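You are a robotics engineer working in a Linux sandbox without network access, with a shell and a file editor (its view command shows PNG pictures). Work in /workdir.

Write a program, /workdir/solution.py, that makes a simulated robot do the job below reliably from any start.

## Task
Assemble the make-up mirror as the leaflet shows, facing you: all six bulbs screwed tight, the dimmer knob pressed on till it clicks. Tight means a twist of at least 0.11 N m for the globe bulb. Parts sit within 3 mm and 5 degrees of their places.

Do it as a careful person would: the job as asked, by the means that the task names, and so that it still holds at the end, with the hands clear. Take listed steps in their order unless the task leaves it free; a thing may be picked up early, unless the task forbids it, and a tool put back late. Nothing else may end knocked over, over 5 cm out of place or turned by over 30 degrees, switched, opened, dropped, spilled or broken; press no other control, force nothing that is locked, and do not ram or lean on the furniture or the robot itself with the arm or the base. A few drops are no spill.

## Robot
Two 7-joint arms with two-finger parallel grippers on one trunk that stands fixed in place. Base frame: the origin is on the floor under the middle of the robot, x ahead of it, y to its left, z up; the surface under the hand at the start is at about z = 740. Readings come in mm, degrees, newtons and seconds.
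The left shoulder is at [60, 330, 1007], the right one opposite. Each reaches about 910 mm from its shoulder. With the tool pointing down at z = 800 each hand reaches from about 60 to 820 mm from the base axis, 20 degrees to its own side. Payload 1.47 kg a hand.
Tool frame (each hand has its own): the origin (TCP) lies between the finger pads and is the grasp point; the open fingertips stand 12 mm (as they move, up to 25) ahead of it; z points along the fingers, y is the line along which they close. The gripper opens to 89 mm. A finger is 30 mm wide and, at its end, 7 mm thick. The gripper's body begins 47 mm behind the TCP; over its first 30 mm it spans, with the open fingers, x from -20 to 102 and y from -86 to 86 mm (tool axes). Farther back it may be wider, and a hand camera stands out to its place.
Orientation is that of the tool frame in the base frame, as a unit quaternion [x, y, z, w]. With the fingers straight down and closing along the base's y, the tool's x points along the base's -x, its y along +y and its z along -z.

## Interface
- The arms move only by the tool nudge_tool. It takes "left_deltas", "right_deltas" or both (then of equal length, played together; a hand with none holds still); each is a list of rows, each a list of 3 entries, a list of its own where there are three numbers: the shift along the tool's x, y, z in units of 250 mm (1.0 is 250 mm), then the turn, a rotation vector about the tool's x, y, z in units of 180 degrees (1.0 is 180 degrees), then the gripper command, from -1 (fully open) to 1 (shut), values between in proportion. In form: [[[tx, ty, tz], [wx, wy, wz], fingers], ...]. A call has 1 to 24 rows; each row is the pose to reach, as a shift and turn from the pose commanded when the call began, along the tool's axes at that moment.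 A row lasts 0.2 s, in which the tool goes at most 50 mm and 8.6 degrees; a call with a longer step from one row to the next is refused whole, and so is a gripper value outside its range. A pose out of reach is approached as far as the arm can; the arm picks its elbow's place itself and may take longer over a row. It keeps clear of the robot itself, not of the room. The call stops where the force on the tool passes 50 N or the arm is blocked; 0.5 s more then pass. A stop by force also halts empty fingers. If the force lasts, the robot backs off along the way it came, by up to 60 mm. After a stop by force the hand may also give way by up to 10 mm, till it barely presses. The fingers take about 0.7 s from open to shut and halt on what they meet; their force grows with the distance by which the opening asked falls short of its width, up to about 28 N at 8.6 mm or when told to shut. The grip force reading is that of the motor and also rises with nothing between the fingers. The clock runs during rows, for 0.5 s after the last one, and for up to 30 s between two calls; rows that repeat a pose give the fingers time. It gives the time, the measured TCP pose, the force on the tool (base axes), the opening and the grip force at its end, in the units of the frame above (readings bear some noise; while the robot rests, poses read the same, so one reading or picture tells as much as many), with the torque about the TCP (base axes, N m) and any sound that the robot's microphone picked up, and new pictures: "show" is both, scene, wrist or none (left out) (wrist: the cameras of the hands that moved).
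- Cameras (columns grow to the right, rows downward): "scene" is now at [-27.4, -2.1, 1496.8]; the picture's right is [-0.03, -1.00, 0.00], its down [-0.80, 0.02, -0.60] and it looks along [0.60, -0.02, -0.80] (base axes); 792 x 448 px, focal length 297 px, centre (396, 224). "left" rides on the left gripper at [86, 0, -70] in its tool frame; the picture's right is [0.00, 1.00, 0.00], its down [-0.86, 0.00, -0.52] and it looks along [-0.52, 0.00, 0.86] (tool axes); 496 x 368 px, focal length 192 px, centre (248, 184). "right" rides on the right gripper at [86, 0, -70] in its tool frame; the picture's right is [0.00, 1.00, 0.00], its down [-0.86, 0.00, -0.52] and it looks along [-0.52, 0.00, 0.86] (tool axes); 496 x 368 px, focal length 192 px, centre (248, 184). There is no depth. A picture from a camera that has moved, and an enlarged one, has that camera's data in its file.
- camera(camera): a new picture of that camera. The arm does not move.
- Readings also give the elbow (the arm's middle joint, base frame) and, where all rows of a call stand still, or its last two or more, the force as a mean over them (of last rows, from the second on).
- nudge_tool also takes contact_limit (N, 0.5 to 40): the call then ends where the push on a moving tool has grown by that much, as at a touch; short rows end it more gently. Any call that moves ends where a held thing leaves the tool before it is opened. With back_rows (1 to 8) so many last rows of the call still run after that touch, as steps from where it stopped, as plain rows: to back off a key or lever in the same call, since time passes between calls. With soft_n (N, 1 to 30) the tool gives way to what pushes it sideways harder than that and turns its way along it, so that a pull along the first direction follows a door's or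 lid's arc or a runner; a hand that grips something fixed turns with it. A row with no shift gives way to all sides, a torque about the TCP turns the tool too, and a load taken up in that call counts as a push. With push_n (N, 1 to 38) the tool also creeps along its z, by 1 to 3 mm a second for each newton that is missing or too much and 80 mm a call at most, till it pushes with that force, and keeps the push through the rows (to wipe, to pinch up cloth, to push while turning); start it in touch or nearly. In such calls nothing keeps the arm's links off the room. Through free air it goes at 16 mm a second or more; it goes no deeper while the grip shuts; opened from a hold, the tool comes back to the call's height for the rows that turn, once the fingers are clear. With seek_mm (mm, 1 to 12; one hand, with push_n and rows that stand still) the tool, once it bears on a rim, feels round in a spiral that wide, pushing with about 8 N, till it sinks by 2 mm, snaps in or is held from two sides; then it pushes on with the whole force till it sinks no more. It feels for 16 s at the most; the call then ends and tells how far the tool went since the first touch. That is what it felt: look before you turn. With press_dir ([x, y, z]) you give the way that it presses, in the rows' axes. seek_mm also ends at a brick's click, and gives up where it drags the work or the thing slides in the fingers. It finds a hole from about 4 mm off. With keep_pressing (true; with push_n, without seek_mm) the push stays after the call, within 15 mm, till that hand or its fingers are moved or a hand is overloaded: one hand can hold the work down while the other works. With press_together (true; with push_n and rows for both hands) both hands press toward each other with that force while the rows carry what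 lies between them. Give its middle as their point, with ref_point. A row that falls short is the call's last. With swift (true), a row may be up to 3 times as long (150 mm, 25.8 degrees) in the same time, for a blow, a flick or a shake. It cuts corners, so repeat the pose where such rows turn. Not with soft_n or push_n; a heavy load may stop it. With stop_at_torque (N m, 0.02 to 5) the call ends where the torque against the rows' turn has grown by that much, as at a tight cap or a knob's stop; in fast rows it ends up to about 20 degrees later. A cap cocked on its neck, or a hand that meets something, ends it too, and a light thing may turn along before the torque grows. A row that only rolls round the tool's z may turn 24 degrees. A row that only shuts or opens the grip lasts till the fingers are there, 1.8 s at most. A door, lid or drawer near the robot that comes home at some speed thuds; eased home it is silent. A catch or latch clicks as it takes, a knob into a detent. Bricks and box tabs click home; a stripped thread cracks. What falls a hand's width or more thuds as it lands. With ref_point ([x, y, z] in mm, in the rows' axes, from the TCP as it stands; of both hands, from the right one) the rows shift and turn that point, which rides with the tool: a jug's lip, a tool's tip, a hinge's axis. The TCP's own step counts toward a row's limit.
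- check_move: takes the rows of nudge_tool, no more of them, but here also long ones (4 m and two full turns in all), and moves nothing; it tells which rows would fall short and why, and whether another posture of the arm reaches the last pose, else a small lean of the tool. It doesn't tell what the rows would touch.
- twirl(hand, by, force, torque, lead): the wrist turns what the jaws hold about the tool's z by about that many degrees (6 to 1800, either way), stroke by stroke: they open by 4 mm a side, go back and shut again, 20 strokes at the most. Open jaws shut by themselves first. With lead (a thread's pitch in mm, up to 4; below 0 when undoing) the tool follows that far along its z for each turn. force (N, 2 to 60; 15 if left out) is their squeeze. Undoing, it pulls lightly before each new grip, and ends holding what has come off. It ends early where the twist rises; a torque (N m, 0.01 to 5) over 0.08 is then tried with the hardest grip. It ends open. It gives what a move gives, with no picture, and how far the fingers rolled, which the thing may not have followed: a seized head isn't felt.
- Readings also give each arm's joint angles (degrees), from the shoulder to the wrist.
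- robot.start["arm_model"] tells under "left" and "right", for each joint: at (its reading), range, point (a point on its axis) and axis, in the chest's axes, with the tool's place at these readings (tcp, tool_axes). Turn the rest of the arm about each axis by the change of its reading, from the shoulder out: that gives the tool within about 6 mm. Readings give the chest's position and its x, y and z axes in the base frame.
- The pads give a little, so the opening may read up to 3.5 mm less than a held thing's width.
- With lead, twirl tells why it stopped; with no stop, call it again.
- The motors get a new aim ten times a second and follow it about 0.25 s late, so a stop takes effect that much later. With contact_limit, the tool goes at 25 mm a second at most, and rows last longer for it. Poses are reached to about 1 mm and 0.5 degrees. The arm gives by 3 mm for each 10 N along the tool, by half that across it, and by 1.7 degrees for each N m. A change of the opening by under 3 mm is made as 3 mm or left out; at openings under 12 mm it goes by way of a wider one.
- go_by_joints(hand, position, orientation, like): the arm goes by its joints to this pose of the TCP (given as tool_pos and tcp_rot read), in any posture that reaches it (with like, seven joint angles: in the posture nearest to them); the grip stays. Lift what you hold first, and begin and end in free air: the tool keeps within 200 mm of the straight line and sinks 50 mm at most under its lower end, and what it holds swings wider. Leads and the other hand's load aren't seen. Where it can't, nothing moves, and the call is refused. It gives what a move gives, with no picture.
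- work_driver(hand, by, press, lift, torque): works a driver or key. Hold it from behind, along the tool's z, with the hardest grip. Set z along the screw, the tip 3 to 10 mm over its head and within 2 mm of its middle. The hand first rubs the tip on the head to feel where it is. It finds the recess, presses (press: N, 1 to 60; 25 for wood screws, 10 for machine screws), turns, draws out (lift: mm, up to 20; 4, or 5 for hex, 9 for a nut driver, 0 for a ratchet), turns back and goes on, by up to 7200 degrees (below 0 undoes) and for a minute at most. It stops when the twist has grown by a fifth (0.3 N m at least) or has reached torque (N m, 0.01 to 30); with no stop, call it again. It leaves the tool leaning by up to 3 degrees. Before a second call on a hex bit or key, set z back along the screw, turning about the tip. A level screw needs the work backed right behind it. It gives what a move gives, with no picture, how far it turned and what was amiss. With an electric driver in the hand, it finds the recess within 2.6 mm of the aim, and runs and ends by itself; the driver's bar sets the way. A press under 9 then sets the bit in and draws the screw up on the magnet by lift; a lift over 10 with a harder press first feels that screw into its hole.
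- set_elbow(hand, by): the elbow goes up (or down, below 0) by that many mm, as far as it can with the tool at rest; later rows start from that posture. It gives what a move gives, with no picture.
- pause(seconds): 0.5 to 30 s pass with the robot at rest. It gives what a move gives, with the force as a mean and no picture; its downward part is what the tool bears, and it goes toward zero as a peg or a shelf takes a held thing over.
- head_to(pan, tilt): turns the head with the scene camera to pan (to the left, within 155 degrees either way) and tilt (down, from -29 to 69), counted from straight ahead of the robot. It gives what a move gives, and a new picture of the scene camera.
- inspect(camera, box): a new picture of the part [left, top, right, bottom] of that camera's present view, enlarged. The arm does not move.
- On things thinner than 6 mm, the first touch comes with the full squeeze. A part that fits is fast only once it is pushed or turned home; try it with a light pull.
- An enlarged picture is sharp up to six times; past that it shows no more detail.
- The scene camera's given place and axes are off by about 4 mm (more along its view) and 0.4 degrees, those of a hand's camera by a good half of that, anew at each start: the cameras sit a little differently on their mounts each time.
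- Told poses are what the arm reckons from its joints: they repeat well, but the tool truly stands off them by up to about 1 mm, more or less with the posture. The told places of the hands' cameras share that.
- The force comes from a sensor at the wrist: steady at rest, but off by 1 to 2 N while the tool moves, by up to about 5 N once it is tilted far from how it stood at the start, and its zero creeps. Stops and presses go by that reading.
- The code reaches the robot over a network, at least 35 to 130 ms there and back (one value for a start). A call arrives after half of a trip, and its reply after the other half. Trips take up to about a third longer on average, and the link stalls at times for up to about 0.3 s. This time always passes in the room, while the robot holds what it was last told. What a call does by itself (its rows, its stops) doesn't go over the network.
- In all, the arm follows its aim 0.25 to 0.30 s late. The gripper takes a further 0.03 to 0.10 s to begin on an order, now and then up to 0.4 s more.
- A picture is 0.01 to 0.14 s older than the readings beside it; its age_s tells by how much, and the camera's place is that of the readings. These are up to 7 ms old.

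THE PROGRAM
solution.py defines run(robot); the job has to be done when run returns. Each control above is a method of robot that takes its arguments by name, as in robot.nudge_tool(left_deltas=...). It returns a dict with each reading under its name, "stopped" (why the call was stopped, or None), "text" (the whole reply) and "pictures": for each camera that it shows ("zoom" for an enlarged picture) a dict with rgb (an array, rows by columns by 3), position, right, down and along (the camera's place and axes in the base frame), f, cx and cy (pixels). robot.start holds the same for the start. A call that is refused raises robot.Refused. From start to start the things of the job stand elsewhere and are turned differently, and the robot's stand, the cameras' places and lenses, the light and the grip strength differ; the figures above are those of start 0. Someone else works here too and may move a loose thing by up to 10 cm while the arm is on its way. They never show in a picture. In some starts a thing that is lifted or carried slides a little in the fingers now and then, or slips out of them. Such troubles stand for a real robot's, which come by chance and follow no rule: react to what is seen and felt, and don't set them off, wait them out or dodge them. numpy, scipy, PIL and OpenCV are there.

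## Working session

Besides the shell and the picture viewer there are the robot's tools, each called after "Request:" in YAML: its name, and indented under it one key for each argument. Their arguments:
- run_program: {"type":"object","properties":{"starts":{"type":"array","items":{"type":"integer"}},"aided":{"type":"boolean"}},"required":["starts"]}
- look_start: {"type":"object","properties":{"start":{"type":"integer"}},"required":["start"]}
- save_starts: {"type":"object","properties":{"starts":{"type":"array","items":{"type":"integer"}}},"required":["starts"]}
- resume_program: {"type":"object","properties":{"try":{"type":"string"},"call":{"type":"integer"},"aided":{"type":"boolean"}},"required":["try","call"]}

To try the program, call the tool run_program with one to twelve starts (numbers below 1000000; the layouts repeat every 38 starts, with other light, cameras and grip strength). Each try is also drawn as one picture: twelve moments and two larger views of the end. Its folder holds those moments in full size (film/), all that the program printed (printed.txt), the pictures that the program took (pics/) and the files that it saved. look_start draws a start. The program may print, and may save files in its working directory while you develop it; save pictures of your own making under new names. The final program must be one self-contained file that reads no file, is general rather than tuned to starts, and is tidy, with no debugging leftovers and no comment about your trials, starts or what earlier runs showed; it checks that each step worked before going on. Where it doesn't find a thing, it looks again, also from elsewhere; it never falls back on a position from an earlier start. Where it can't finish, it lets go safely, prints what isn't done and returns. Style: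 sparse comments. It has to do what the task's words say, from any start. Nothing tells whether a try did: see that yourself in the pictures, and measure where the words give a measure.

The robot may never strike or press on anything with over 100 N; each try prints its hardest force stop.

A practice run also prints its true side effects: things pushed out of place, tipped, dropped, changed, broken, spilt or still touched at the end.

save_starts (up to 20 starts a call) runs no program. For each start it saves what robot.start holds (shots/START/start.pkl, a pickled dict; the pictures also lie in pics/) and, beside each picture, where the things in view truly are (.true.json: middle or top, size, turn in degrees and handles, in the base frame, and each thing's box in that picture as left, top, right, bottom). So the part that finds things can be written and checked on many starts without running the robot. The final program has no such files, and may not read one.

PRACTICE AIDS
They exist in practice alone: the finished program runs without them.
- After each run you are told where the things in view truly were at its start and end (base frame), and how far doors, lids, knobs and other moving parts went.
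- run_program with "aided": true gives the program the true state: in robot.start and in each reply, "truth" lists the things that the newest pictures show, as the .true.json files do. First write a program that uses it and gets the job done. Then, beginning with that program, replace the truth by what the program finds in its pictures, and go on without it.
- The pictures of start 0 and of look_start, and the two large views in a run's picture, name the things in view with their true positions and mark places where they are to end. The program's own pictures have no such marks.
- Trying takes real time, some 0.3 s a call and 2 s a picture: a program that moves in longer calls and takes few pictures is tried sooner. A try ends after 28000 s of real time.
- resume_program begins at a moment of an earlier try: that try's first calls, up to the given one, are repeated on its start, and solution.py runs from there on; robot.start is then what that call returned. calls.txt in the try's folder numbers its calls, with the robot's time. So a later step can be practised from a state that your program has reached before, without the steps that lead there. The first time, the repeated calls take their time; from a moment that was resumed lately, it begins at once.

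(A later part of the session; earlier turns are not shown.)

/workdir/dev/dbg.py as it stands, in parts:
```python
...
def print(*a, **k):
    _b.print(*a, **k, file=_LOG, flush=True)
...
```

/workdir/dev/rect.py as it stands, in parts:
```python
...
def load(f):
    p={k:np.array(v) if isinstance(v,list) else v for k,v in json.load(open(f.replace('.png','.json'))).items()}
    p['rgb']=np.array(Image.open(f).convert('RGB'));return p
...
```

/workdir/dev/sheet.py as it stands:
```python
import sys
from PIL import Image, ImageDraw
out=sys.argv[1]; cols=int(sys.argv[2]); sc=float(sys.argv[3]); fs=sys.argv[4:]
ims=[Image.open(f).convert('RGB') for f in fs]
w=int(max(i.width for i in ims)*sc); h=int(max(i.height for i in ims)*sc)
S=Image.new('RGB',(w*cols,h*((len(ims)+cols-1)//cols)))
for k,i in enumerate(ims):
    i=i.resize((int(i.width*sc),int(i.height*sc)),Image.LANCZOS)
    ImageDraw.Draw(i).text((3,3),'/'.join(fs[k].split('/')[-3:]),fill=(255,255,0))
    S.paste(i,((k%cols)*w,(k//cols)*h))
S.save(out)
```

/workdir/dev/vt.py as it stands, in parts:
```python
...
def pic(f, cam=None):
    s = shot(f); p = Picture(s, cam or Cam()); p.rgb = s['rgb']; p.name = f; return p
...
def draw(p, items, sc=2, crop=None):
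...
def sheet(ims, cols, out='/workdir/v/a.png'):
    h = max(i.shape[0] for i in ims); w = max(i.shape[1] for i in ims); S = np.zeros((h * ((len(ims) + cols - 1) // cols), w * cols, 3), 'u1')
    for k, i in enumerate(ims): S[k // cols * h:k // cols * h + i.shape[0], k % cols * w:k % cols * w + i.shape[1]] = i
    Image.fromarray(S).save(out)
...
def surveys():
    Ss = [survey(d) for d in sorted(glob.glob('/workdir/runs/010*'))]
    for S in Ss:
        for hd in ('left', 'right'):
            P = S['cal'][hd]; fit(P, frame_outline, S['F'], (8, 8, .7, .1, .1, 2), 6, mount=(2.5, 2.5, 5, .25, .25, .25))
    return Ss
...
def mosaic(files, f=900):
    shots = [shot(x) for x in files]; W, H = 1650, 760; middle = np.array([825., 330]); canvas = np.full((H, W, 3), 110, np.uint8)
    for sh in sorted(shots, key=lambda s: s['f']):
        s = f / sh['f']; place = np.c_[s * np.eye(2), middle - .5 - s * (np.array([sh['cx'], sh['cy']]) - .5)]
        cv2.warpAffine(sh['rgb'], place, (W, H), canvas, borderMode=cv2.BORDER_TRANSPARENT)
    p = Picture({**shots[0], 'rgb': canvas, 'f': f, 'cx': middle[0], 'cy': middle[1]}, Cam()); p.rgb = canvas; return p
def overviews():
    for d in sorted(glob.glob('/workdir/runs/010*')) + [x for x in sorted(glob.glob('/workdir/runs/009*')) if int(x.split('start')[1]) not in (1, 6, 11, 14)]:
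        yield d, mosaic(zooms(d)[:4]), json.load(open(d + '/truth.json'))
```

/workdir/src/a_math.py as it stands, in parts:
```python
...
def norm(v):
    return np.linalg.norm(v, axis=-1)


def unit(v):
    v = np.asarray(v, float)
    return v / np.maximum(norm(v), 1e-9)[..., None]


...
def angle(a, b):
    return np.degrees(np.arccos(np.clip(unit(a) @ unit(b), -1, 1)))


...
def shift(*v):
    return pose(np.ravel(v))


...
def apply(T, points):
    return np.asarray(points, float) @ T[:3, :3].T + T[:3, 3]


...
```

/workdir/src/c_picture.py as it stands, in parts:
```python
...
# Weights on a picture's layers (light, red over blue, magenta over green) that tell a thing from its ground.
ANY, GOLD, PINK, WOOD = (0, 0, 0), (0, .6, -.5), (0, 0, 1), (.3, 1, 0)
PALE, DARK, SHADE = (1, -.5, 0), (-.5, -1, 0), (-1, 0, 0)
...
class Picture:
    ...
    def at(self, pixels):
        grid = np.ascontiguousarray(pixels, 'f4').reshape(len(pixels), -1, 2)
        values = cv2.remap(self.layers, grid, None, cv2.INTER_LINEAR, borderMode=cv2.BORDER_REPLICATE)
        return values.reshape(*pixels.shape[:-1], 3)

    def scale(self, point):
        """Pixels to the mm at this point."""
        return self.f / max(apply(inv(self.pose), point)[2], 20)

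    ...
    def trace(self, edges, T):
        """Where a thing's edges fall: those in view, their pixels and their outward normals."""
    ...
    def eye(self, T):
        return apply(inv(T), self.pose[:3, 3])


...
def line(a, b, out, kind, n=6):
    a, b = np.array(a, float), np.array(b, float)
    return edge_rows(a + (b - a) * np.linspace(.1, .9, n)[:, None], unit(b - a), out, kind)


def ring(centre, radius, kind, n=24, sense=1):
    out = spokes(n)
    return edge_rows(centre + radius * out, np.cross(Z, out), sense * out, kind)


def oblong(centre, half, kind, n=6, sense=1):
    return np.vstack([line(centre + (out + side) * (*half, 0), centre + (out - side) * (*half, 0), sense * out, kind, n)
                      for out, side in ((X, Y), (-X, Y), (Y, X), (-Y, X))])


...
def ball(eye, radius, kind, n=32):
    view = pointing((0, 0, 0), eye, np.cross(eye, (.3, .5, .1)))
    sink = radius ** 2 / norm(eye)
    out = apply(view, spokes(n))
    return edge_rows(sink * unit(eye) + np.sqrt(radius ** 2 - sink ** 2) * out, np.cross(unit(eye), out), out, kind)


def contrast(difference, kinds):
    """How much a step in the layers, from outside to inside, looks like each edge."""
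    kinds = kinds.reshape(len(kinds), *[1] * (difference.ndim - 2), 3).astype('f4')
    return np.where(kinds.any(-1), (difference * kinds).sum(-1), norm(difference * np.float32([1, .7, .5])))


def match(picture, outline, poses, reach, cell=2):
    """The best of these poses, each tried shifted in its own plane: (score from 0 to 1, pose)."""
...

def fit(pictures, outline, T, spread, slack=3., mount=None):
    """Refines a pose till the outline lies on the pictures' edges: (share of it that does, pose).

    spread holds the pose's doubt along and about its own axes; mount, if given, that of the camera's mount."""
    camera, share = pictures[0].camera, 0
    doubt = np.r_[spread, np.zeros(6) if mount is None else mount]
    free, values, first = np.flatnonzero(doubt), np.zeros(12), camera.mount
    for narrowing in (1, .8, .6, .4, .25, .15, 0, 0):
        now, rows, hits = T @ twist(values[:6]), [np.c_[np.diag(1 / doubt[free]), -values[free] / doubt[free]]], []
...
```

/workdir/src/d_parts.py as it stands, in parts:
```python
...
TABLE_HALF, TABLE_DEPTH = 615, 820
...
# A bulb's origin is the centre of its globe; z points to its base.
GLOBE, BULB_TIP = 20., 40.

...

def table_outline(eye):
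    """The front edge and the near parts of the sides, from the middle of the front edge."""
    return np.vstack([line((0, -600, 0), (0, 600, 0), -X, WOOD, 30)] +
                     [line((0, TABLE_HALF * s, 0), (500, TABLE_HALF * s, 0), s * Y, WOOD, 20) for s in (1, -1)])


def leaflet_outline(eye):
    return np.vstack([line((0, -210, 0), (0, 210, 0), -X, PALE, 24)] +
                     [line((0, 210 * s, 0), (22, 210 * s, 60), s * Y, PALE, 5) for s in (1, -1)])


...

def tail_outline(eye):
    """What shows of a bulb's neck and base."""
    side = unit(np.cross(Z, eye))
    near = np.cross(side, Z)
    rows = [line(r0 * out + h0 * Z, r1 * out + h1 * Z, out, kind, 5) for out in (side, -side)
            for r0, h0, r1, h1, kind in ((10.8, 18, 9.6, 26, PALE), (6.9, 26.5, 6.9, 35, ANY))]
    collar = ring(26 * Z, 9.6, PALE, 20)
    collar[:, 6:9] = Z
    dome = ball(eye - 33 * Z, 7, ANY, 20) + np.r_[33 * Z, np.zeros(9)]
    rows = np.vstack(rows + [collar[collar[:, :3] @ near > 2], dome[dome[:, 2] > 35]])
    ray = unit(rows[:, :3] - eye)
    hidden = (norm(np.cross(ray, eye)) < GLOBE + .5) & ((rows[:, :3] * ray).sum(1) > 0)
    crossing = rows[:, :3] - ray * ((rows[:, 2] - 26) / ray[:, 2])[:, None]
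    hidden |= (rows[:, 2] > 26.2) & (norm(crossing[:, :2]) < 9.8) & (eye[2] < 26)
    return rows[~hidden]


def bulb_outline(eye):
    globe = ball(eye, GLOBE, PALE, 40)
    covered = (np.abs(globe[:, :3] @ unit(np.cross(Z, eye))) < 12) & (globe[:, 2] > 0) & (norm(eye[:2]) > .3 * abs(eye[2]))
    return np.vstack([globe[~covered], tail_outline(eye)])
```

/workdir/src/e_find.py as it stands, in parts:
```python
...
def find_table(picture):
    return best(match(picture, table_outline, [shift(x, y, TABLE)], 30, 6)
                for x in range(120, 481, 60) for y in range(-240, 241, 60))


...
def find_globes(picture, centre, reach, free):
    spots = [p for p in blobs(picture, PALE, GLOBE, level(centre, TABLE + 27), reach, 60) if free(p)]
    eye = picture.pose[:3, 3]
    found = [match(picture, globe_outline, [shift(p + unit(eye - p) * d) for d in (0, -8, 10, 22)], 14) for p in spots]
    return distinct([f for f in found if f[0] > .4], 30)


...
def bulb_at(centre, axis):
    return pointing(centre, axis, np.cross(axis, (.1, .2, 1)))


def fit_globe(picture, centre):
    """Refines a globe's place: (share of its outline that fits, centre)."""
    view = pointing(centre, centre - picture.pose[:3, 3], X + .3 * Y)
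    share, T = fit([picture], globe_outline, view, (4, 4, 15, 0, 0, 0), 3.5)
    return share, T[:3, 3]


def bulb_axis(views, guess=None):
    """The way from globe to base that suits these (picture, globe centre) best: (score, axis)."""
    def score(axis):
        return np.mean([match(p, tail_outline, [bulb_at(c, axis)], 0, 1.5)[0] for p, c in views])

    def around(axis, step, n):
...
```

View /workdir/v/a.png

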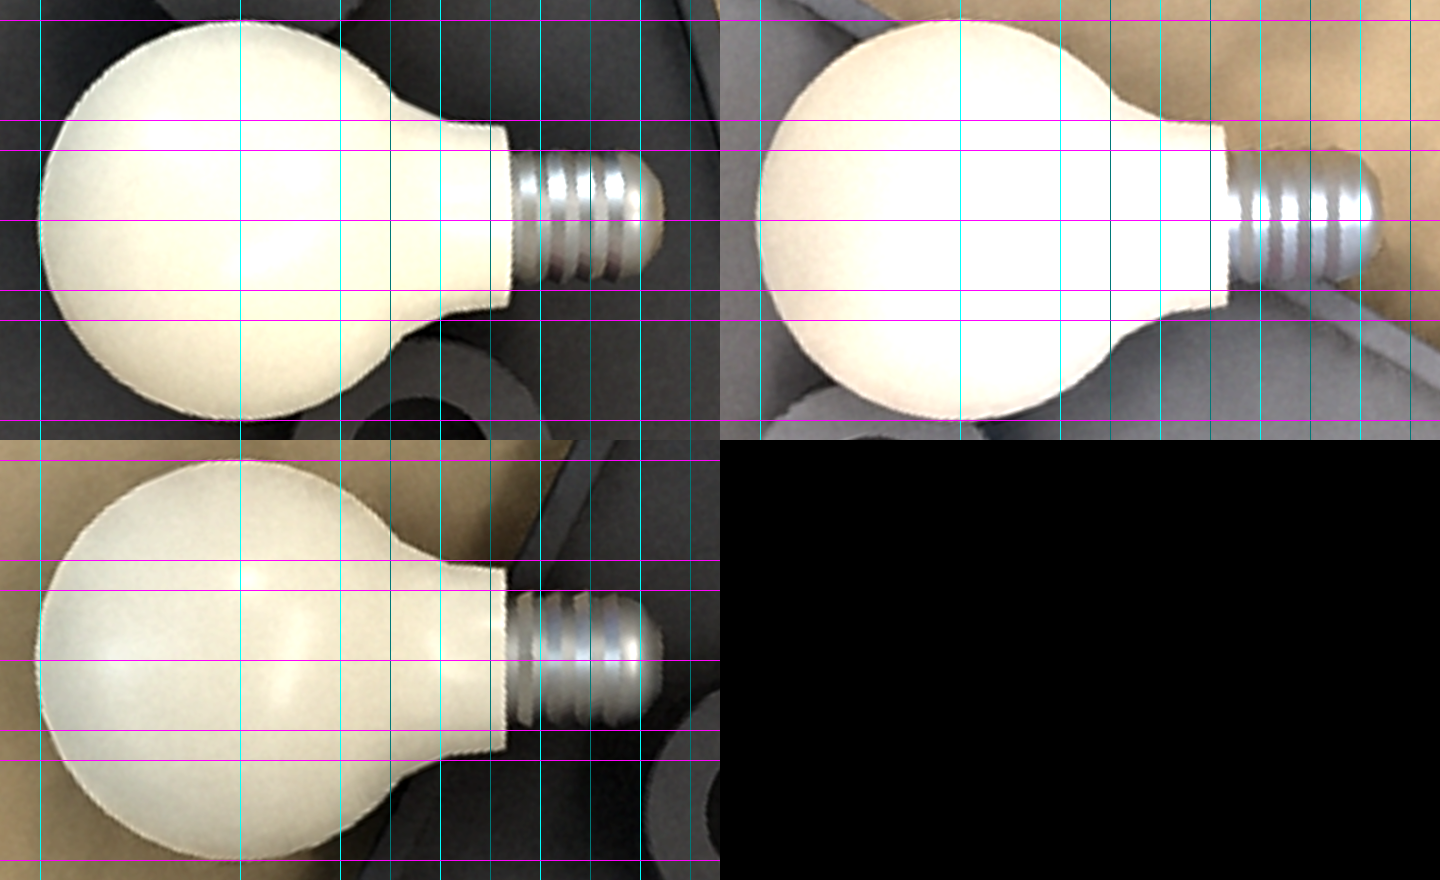

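```bash
cd /workdir; python3 - <<'E'
s=open('/workdir/src/d_parts.py').read()
a=s.index("def tail_outline")
s=s[:a]+'''def bulb_outline(eye):
    near = unit(eye * [1, 1, 0] + 1e-6)
    side, rows = np.cross(Z, near), []
    for r0, h0, r1, h1, kind, n in ((12, 16, 9.5, 21, PALE, 3), (9.5, 21, 9, 26.5, PALE, 4), (6.4, 27, 6.4, 38.5, ANY, 5)):
        cos = (r0 - (r0 - r1) / (h1 - h0) * (eye[2] - h0)) / (eye @ near)
        for out in [cos * near + s * np.sqrt(1 - cos ** 2) * side for s in (1, -1) if abs(cos) < .9]:
            rows.append(line(r0 * out + h0 * Z, r1 * out + h1 * Z, out, kind, n))
    rim, joint = ring(26.5 * Z, 9, PALE, 24), ring(26.5 * Z, 6.4, PALE, 16, -1)
    if eye[2] < 26.5:
        rows.append(rim[rim[:, :3] @ near > 1])
    else:
        rows += [rim[rim[:, :3] @ near < -1], joint[joint[:, :3] @ near > 1]]
    dome = ball(eye - 35.6 * Z, 6.8, ANY, 20) + np.r_[35.6 * Z, np.zeros(9)]
    rows = np.vstack([ball(eye, GLOBE, PALE, 40), *rows, dome[dome[:, 2] > 38.5]])
    way = rows[:, None, :3] + unit(eye - rows[:, None, :3]) * np.arange(1, 50, 1.5)[:, None]
    body = np.interp(way[..., 2], [15, 16, 21, 26.4, 26.5, 39, 42], [0, 12, 9.5, 9, 6.4, 6.4, 0])
    hidden = ((norm(way) < GLOBE - .15) | (norm(way[..., :2]) < body - .3)).any(1)
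    return rows[~hidden & ((rows[:, 2] < 15.5) | (norm(rows[:, :3]) > GLOBE + .1))]
'''
s=s.replace("GLOBE, BULB_TIP = 20., 40.","GLOBE, BULB_TIP = 20., 42.")
open('/workdir/src/d_parts.py','w').write(s)
s=open('/workdir/src/e_find.py').read()
s=s.replace("""        return np.mean([match(p, tail_outline, [bulb_at(c, axis)], 0, 1.5)[0] for p, c in views])
""","""        return sum(evidence(picture, bulb_outline, bulb_at(centre, axis)) for picture, centre in views)
""")
open('/workdir/src/e_find.py','w').write(s)
s=open('/workdir/src/c_picture.py').read()
s=s.replace('''def fit(pictures''','''def evidence(picture, outline, T):
    """How much more the picture speaks for a thing's edges than against them."""
    edges, u, normals = picture.trace(outline(picture.eye(T)), T)
    if not len(edges):
        return 0
    step = normals * max(1.5, picture.scale(T[:3, 3]))
    return (np.tanh(contrast(picture.at(u - step) - picture.at(u + step), edges[:, 9:]) / .25) - .4).sum()


def fit(pictures''')
open('/workdir/src/c_picture.py','w').write(s)
E
cat > dev/t5.py <<'E'
exec(open('/workdir/dev/vt.py').read())
Ss=surveys(); ims=[]; C=[]
for S in Ss:
    M=mosaic(S['scene'])
    for t,p in S['close']:
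        if 'globe' not in t['name']: continue
        t0=time.time(); c=np.array(t['centre'])
        G=find_globes(p,c,25,lambda q:True)
        sh,g=fit_globe(p,G[0][1][:3,3]); sc,ax=bulb_axis([(p,g)]); s2,B=fit([p],bulb_outline,bulb_at(g,ax),(1,1,1,5,5,0),2)
        s3,T=match(M,globe_outline,[shift(g)],12); s4,gs=fit_globe(M,T[:3,3]); a1=bulb_axis([(M,gs)])[1]; a2=bulb_axis([(M,gs),(p,g)])[1]
        print('%.2f %.0f %.2f'%(sh,sc,s2),(apply(B,(0,0,11))-c).round(1),'tilt %.0f fit %.0f scene %.0f (%.0f) both %.0f true %d'%(angle(ax,-Z),angle(B[:3,2],-Z),angle(a1,-Z),angle(a1,a2),angle(a2,-Z),t['tilt']),'view %.0f'%angle(p.eye(B),Z),'%.1fs'%(time.time()-t0))
        ims.append(draw(p,[(bulb_outline,B)],.9,crop=220)); C.append((p,B,t))
sheet(ims,6)
E
time python3 dev/t5.py
```

```text
0.84 39 0.90 [-0.4 -0.5  1.1] tilt 64 fit 70 scene 71 (0) both 71 true 70 view 107 3.6s
0.81 39 0.85 [ 1.4 -0.9 -0.3] tilt 85 fit 91 scene 100 (4) both 97 true 93 view 86 4.0s
1.00 27 0.96 [-6.3 -5.6 -5.8] tilt 22 fit 23 scene 15 (16) both 10 true 68 view 146 4.0s
0.81 45 0.97 [ 0.1 -0.8  0.4] tilt 90 fit 92 scene 106 (17) both 90 true 92 view 83 4.0s
0.78 43 0.96 [ 0.3 -0.6  2.3] tilt 94 fit 89 scene 88 (3) both 88 true 88 view 86 4.4s
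0.84 38 0.97 [-0.  -0.6  2.2] tilt 64 fit 69 scene 67 (9) both 70 true 70 view 106 4.1s
0.81 37 0.92 [0.5 1.  1.2] tilt 70 fit 75 scene 143 (88) both 77 true 74 view 103 4.2s
0.81 40 0.91 [0.9 0.4 1.2] tilt 79 fit 85 scene 97 (9) both 88 true 85 view 91 4.2s
0.81 38 0.95 [1.2 0.2 1. ] tilt 70 fit 70 scene 70 (0) both 70 true 69 view 105 5.1s
0.84 38 0.92 [-0.2  0.7  2.1] tilt 66 fit 70 scene 23 (46) both 66 true 71 view 106 4.7s
0.84 42 0.92 [-0.5  0.   2. ] tilt 64 fit 68 scene 95 (10) both 84 true 69 view 108 3.7s
0.84 39 0.93 [0.1 1.1 1.4] tilt 67 fit 69 scene 70 (0) both 70 true 69 view 109 3.8s
0.75 28 0.89 [-0.4 -0.9  1. ] tilt 65 fit 68 scene 71 (3) both 68 true 69 view 109 3.6s
0.81 41 0.97 [ 0.  -1.4  0.9] tilt 73 fit 71 scene 77 (5) both 73 true 69 view 107 4.4s
0.84 36 0.92 [0.5 0.3 0.8] tilt 68 fit 72 scene 127 (78) both 74 true 70 view 103 4.5s
0.81 44 0.95 [0.6 0.4 1.3] tilt 88 fit 88 scene 82 (13) both 94 true 87 view 91 4.2s
0.81 35 0.76 [1.1 0.  0.5] tilt 127 fit 127 scene 20 (141) both 121 true 123 view 48 3.8s
0.81 43 0.96 [0.2 0.1 1.8] tilt 91 fit 89 scene 97 (4) both 94 true 88 view 90 3.6s
0.81 43 0.99 [ 0.4 -1.3  0.8] tilt 86 fit 91 scene 93 (4) both 90 true 90 view 87 3.6s
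0.84 41 0.97 [-0.1 -1.9  0.8] tilt 73 fit 71 scene 77 (8) both 70 true 69 view 106 3.7s
0.81 40 0.96 [-0.4 -0.3  1. ] tilt 73 fit 71 scene 60 (9) both 64 true 69 view 105 3.6s
0.81 39 0.89 [-1.  -0.1  1.4] tilt 64 fit 67 scene 69 (47) both 67 true 69 view 109 3.6s
0.81 42 0.96 [-0.9 -0.2  1.9] tilt 70 fit 69 scene 70 (0) both 70 true 69 view 107 3.1s
0.81 41 0.96 [-0.7 -1.7  1.7] tilt 73 fit 69 scene 70 (4) both 73 true 69 view 109 3.3s
real	1m40.649s
user	1m39.353s
sys	0m1.272s
```

```bash
cd /workdir
python3 - <<'E'
import json,glob
for f in sorted(glob.glob('/workdir/shots/*/pics/000_scene.true.json')):
    for t in json.load(open(f))['things']:
        if 'globe' in t['name'] and t['tilt']<30: print(f.split('/')[3],t['centre'],t['tilt'],t['foot_top_z'])
E
ls runs/008_start17/pics | grep zoom.png | tr '\n' ' '; head -12 runs/010_start1/calls.txt; python3 dev/sheet.py v/a.png 2 0.9 $(ls runs/008_start17/pics/*_zoom.png | sed -n '7,8p')
```

```text
17 [440.0, 175.0, 778.0] 0 [748.0, 809.0]
2 [492.0, -192.0, 778.0] 0 [748.0, 809.0]
3 [430.0, 125.0, 778.0] 0 [748.0, 809.0]
8 [411.0, 341.0, 778.0] 0 [748.0, 809.0]
9 [474.0, 154.0, 778.0] 0 [748.0, 809.0]
005_zoom.png 007_zoom.png 009_zoom.png 013_zoom.png 014_zoom.png 019_zoom.png 024_zoom.png 030_zoom.png 034_zoom.png 037_zoom.png 045_zoom.png 048_zoom.png 051_zoom.png 054_zoom.png 058_zoom.png 1 3.7 s go_by_joints
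2 5.9 s go_by_joints
3 7.9 s go_by_joints
4 9.0 s head_to
5 9.1 s inspect
6 9.2 s inspect
7 9.2 s inspect
8 9.3 s inspect
9 12.2 s go_by_joints
10 12.3 s inspect
11 15.7 s nudge_tool
12 15.7 s inspect
```

View /workdir/v/a.png

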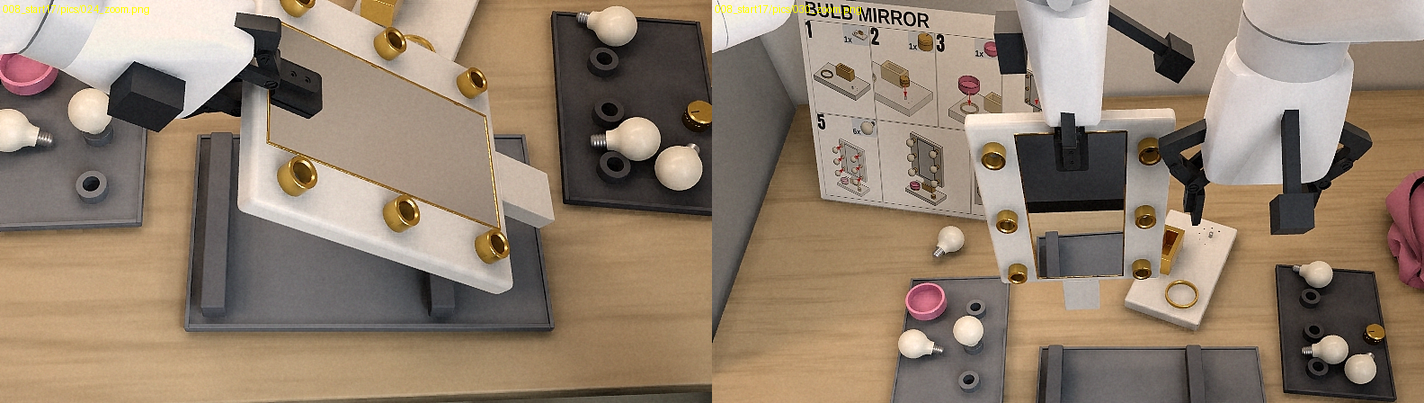

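```bash
cd /workdir; sed -i "s#^for f in sorted(glob.glob('/workdir/src/\*.py')): exec.*#exec(''.join(open(f).read() for f in sorted(glob.glob('/workdir/src/*.py'))))#" dev/vt.py; cat > dev/t6.py <<'E'
exec(open('/workdir/dev/vt.py').read())
ims=[]
for st in range(20):
    p=pic(f'/workdir/shots/{st}/pics/000_scene.png'); TR=json.load(open(f'/workdir/shots/{st}/pics/000_scene.true.json'))['things']
    fr=[t for t in TR if 'frame' in t['name']]; s,T=find_table(p); s2,T=match(p,table_outline,[T],8,2)
    print(st,'%.2f %.2f'%(s,s2),T[:2,3].round(),(np.array(fr[0]['centre'][:2])-T[:2,3]).round() if fr else '',end=' | ')
    if st in (1,4,6,11): ims.append(draw(p,[(table_outline,T)],.85))
sheet(ims,2)
E
python3 dev/t6.py
```

```text
0 0.51 0.68 [272.  40.] [163.  -4.] | 1 0.48 0.53 [ 163. -114.] [255.  -5.] | 2 0.63 0.65 [224.  35.] [144.  11.] | 3 0.54 0.64 [ 220. -112.] [165.  10.] | 4 0.50 0.63 [162.  40.] [333.  -1.] | 5 0.57 0.41 [219.  34.] [187.  -5.] | 6 0.46 0.49 [167.  88.] [172.   7.] | 7 0.50 0.51 [163.  45.] [265.  -8.] | 8 0.52 0.53 [235.  84.] [119.  -9.] | 9 0.49 0.55 [ 275. -114.] [187.  -0.] | 10 0.68 0.61 [180.  36.] [142.   3.] | 11 0.47 0.58 [ 367. -115.] [186. -16.] | 12 0.58 0.57 [ 370. -111.] [156.   8.] | 13 0.49 0.56 [276. -53.] [161.  -3.] | 14 0.48 0.58 [273. -65.] [164. -14.] | 15 0.49 0.62 [158.  36.] [273.  -1.] | 16 0.47 0.46 [ 167. -111.] [239.   2.] | 17 0.64 0.54 [182. -68.] [153.   3.] | 18 0.49 0.50 [273.  37.] [158.  -9.] | 19 0.50 0.52 [233.  36.] [137.   6.] | 
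```

View /workdir/v/a.png

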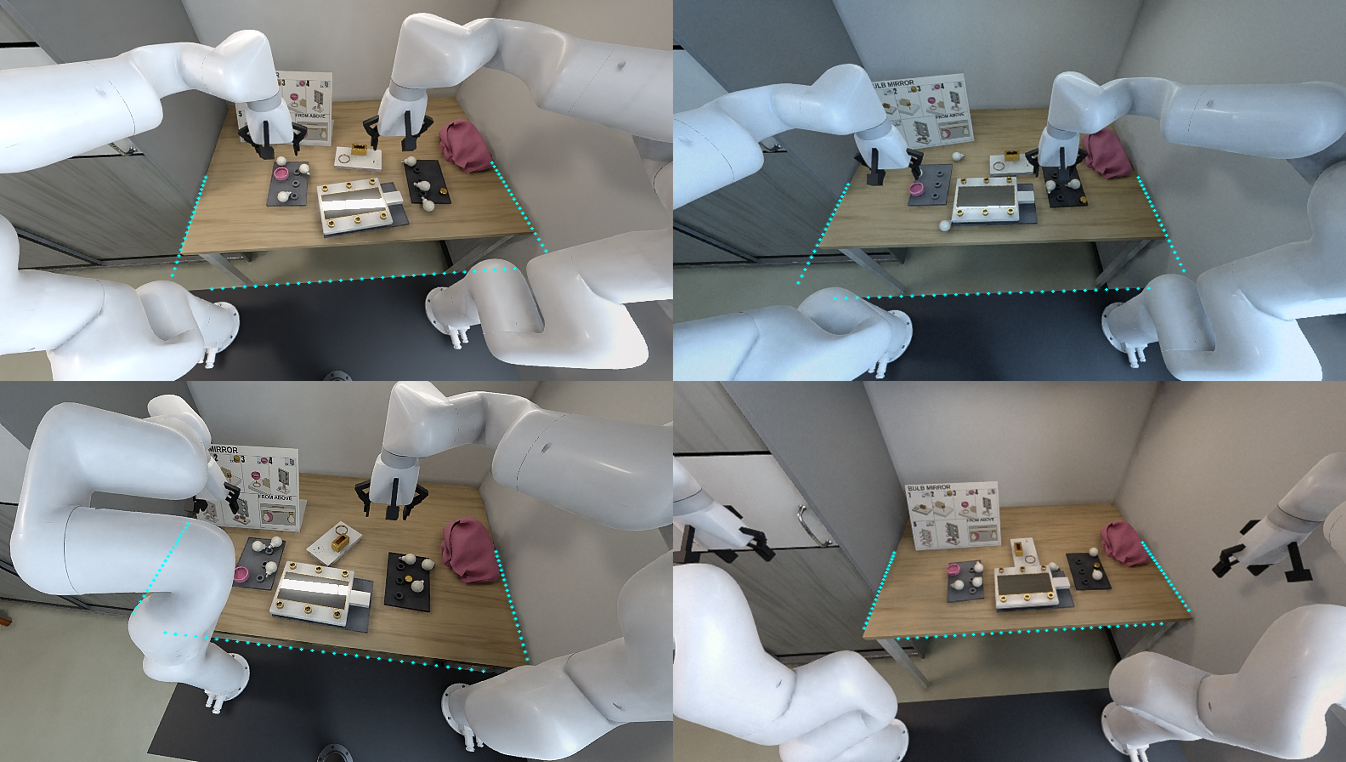

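```bash
cd /workdir; python3 - <<'E'
s=open('/workdir/src/d_parts.py').read()
a=s.index("def table_outline"); b=s.index("def leaflet_outline")
s=s[:a]+'''def table_outline(eye):
    return oblong(np.array([TABLE_DEPTH / 2, 0, 0]), (TABLE_DEPTH / 2, TABLE_HALF), WOOD, 30)


'''+s[b:]
open('/workdir/src/d_parts.py','w').write(s)
E
sed -i 's/(0, 0, 1), (.3, 1, 0)$/(0, 0, 1), (0, 1, 0)/' src/c_picture.py; python3 dev/t6.py
```

```text
0 0.36 0.37 [253.  36.] [182.  -0.] | 1 0.36 0.37 [ 267. -120.] [151.   1.] | 2 0.41 0.41 [226.  35.] [142.  11.] | 3 0.40 0.35 [ 230. -113.] [155.  11.] | 4 0.31 0.32 [310.  36.] [185.   3.] | 5 0.40 0.38 [221.  38.] [185.  -9.] | 6 0.36 0.36 [184.  86.] [155.   9.] | 7 0.36 0.37 [262.  37.] [166.  -0.] | 8 0.38 0.34 [240.  80.] [114.  -5.] | 9 0.33 0.32 [ 260. -120.] [202.   6.] | 10 0.47 0.42 [178.  36.] [144.   3.] | 11 0.45 0.45 [ 360. -114.] [193. -17.] | 12 0.35 0.31 [ 370. -111.] [156.   8.] | 13 0.30 0.31 [255. -58.] [182.   2.] | 14 0.34 0.43 [263. -61.] [174. -18.] | 15 0.34 0.33 [252.  39.] [179.  -4.] | 16 0.31 0.31 [ 299. -116.] [107.   7.] | 17 0.53 0.49 [180. -68.] [155.   3.] | 18 0.31 0.35 [264.  28.] [167.  -0.] | 19 0.34 0.31 [132.  38.] [238.   4.] | 
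```

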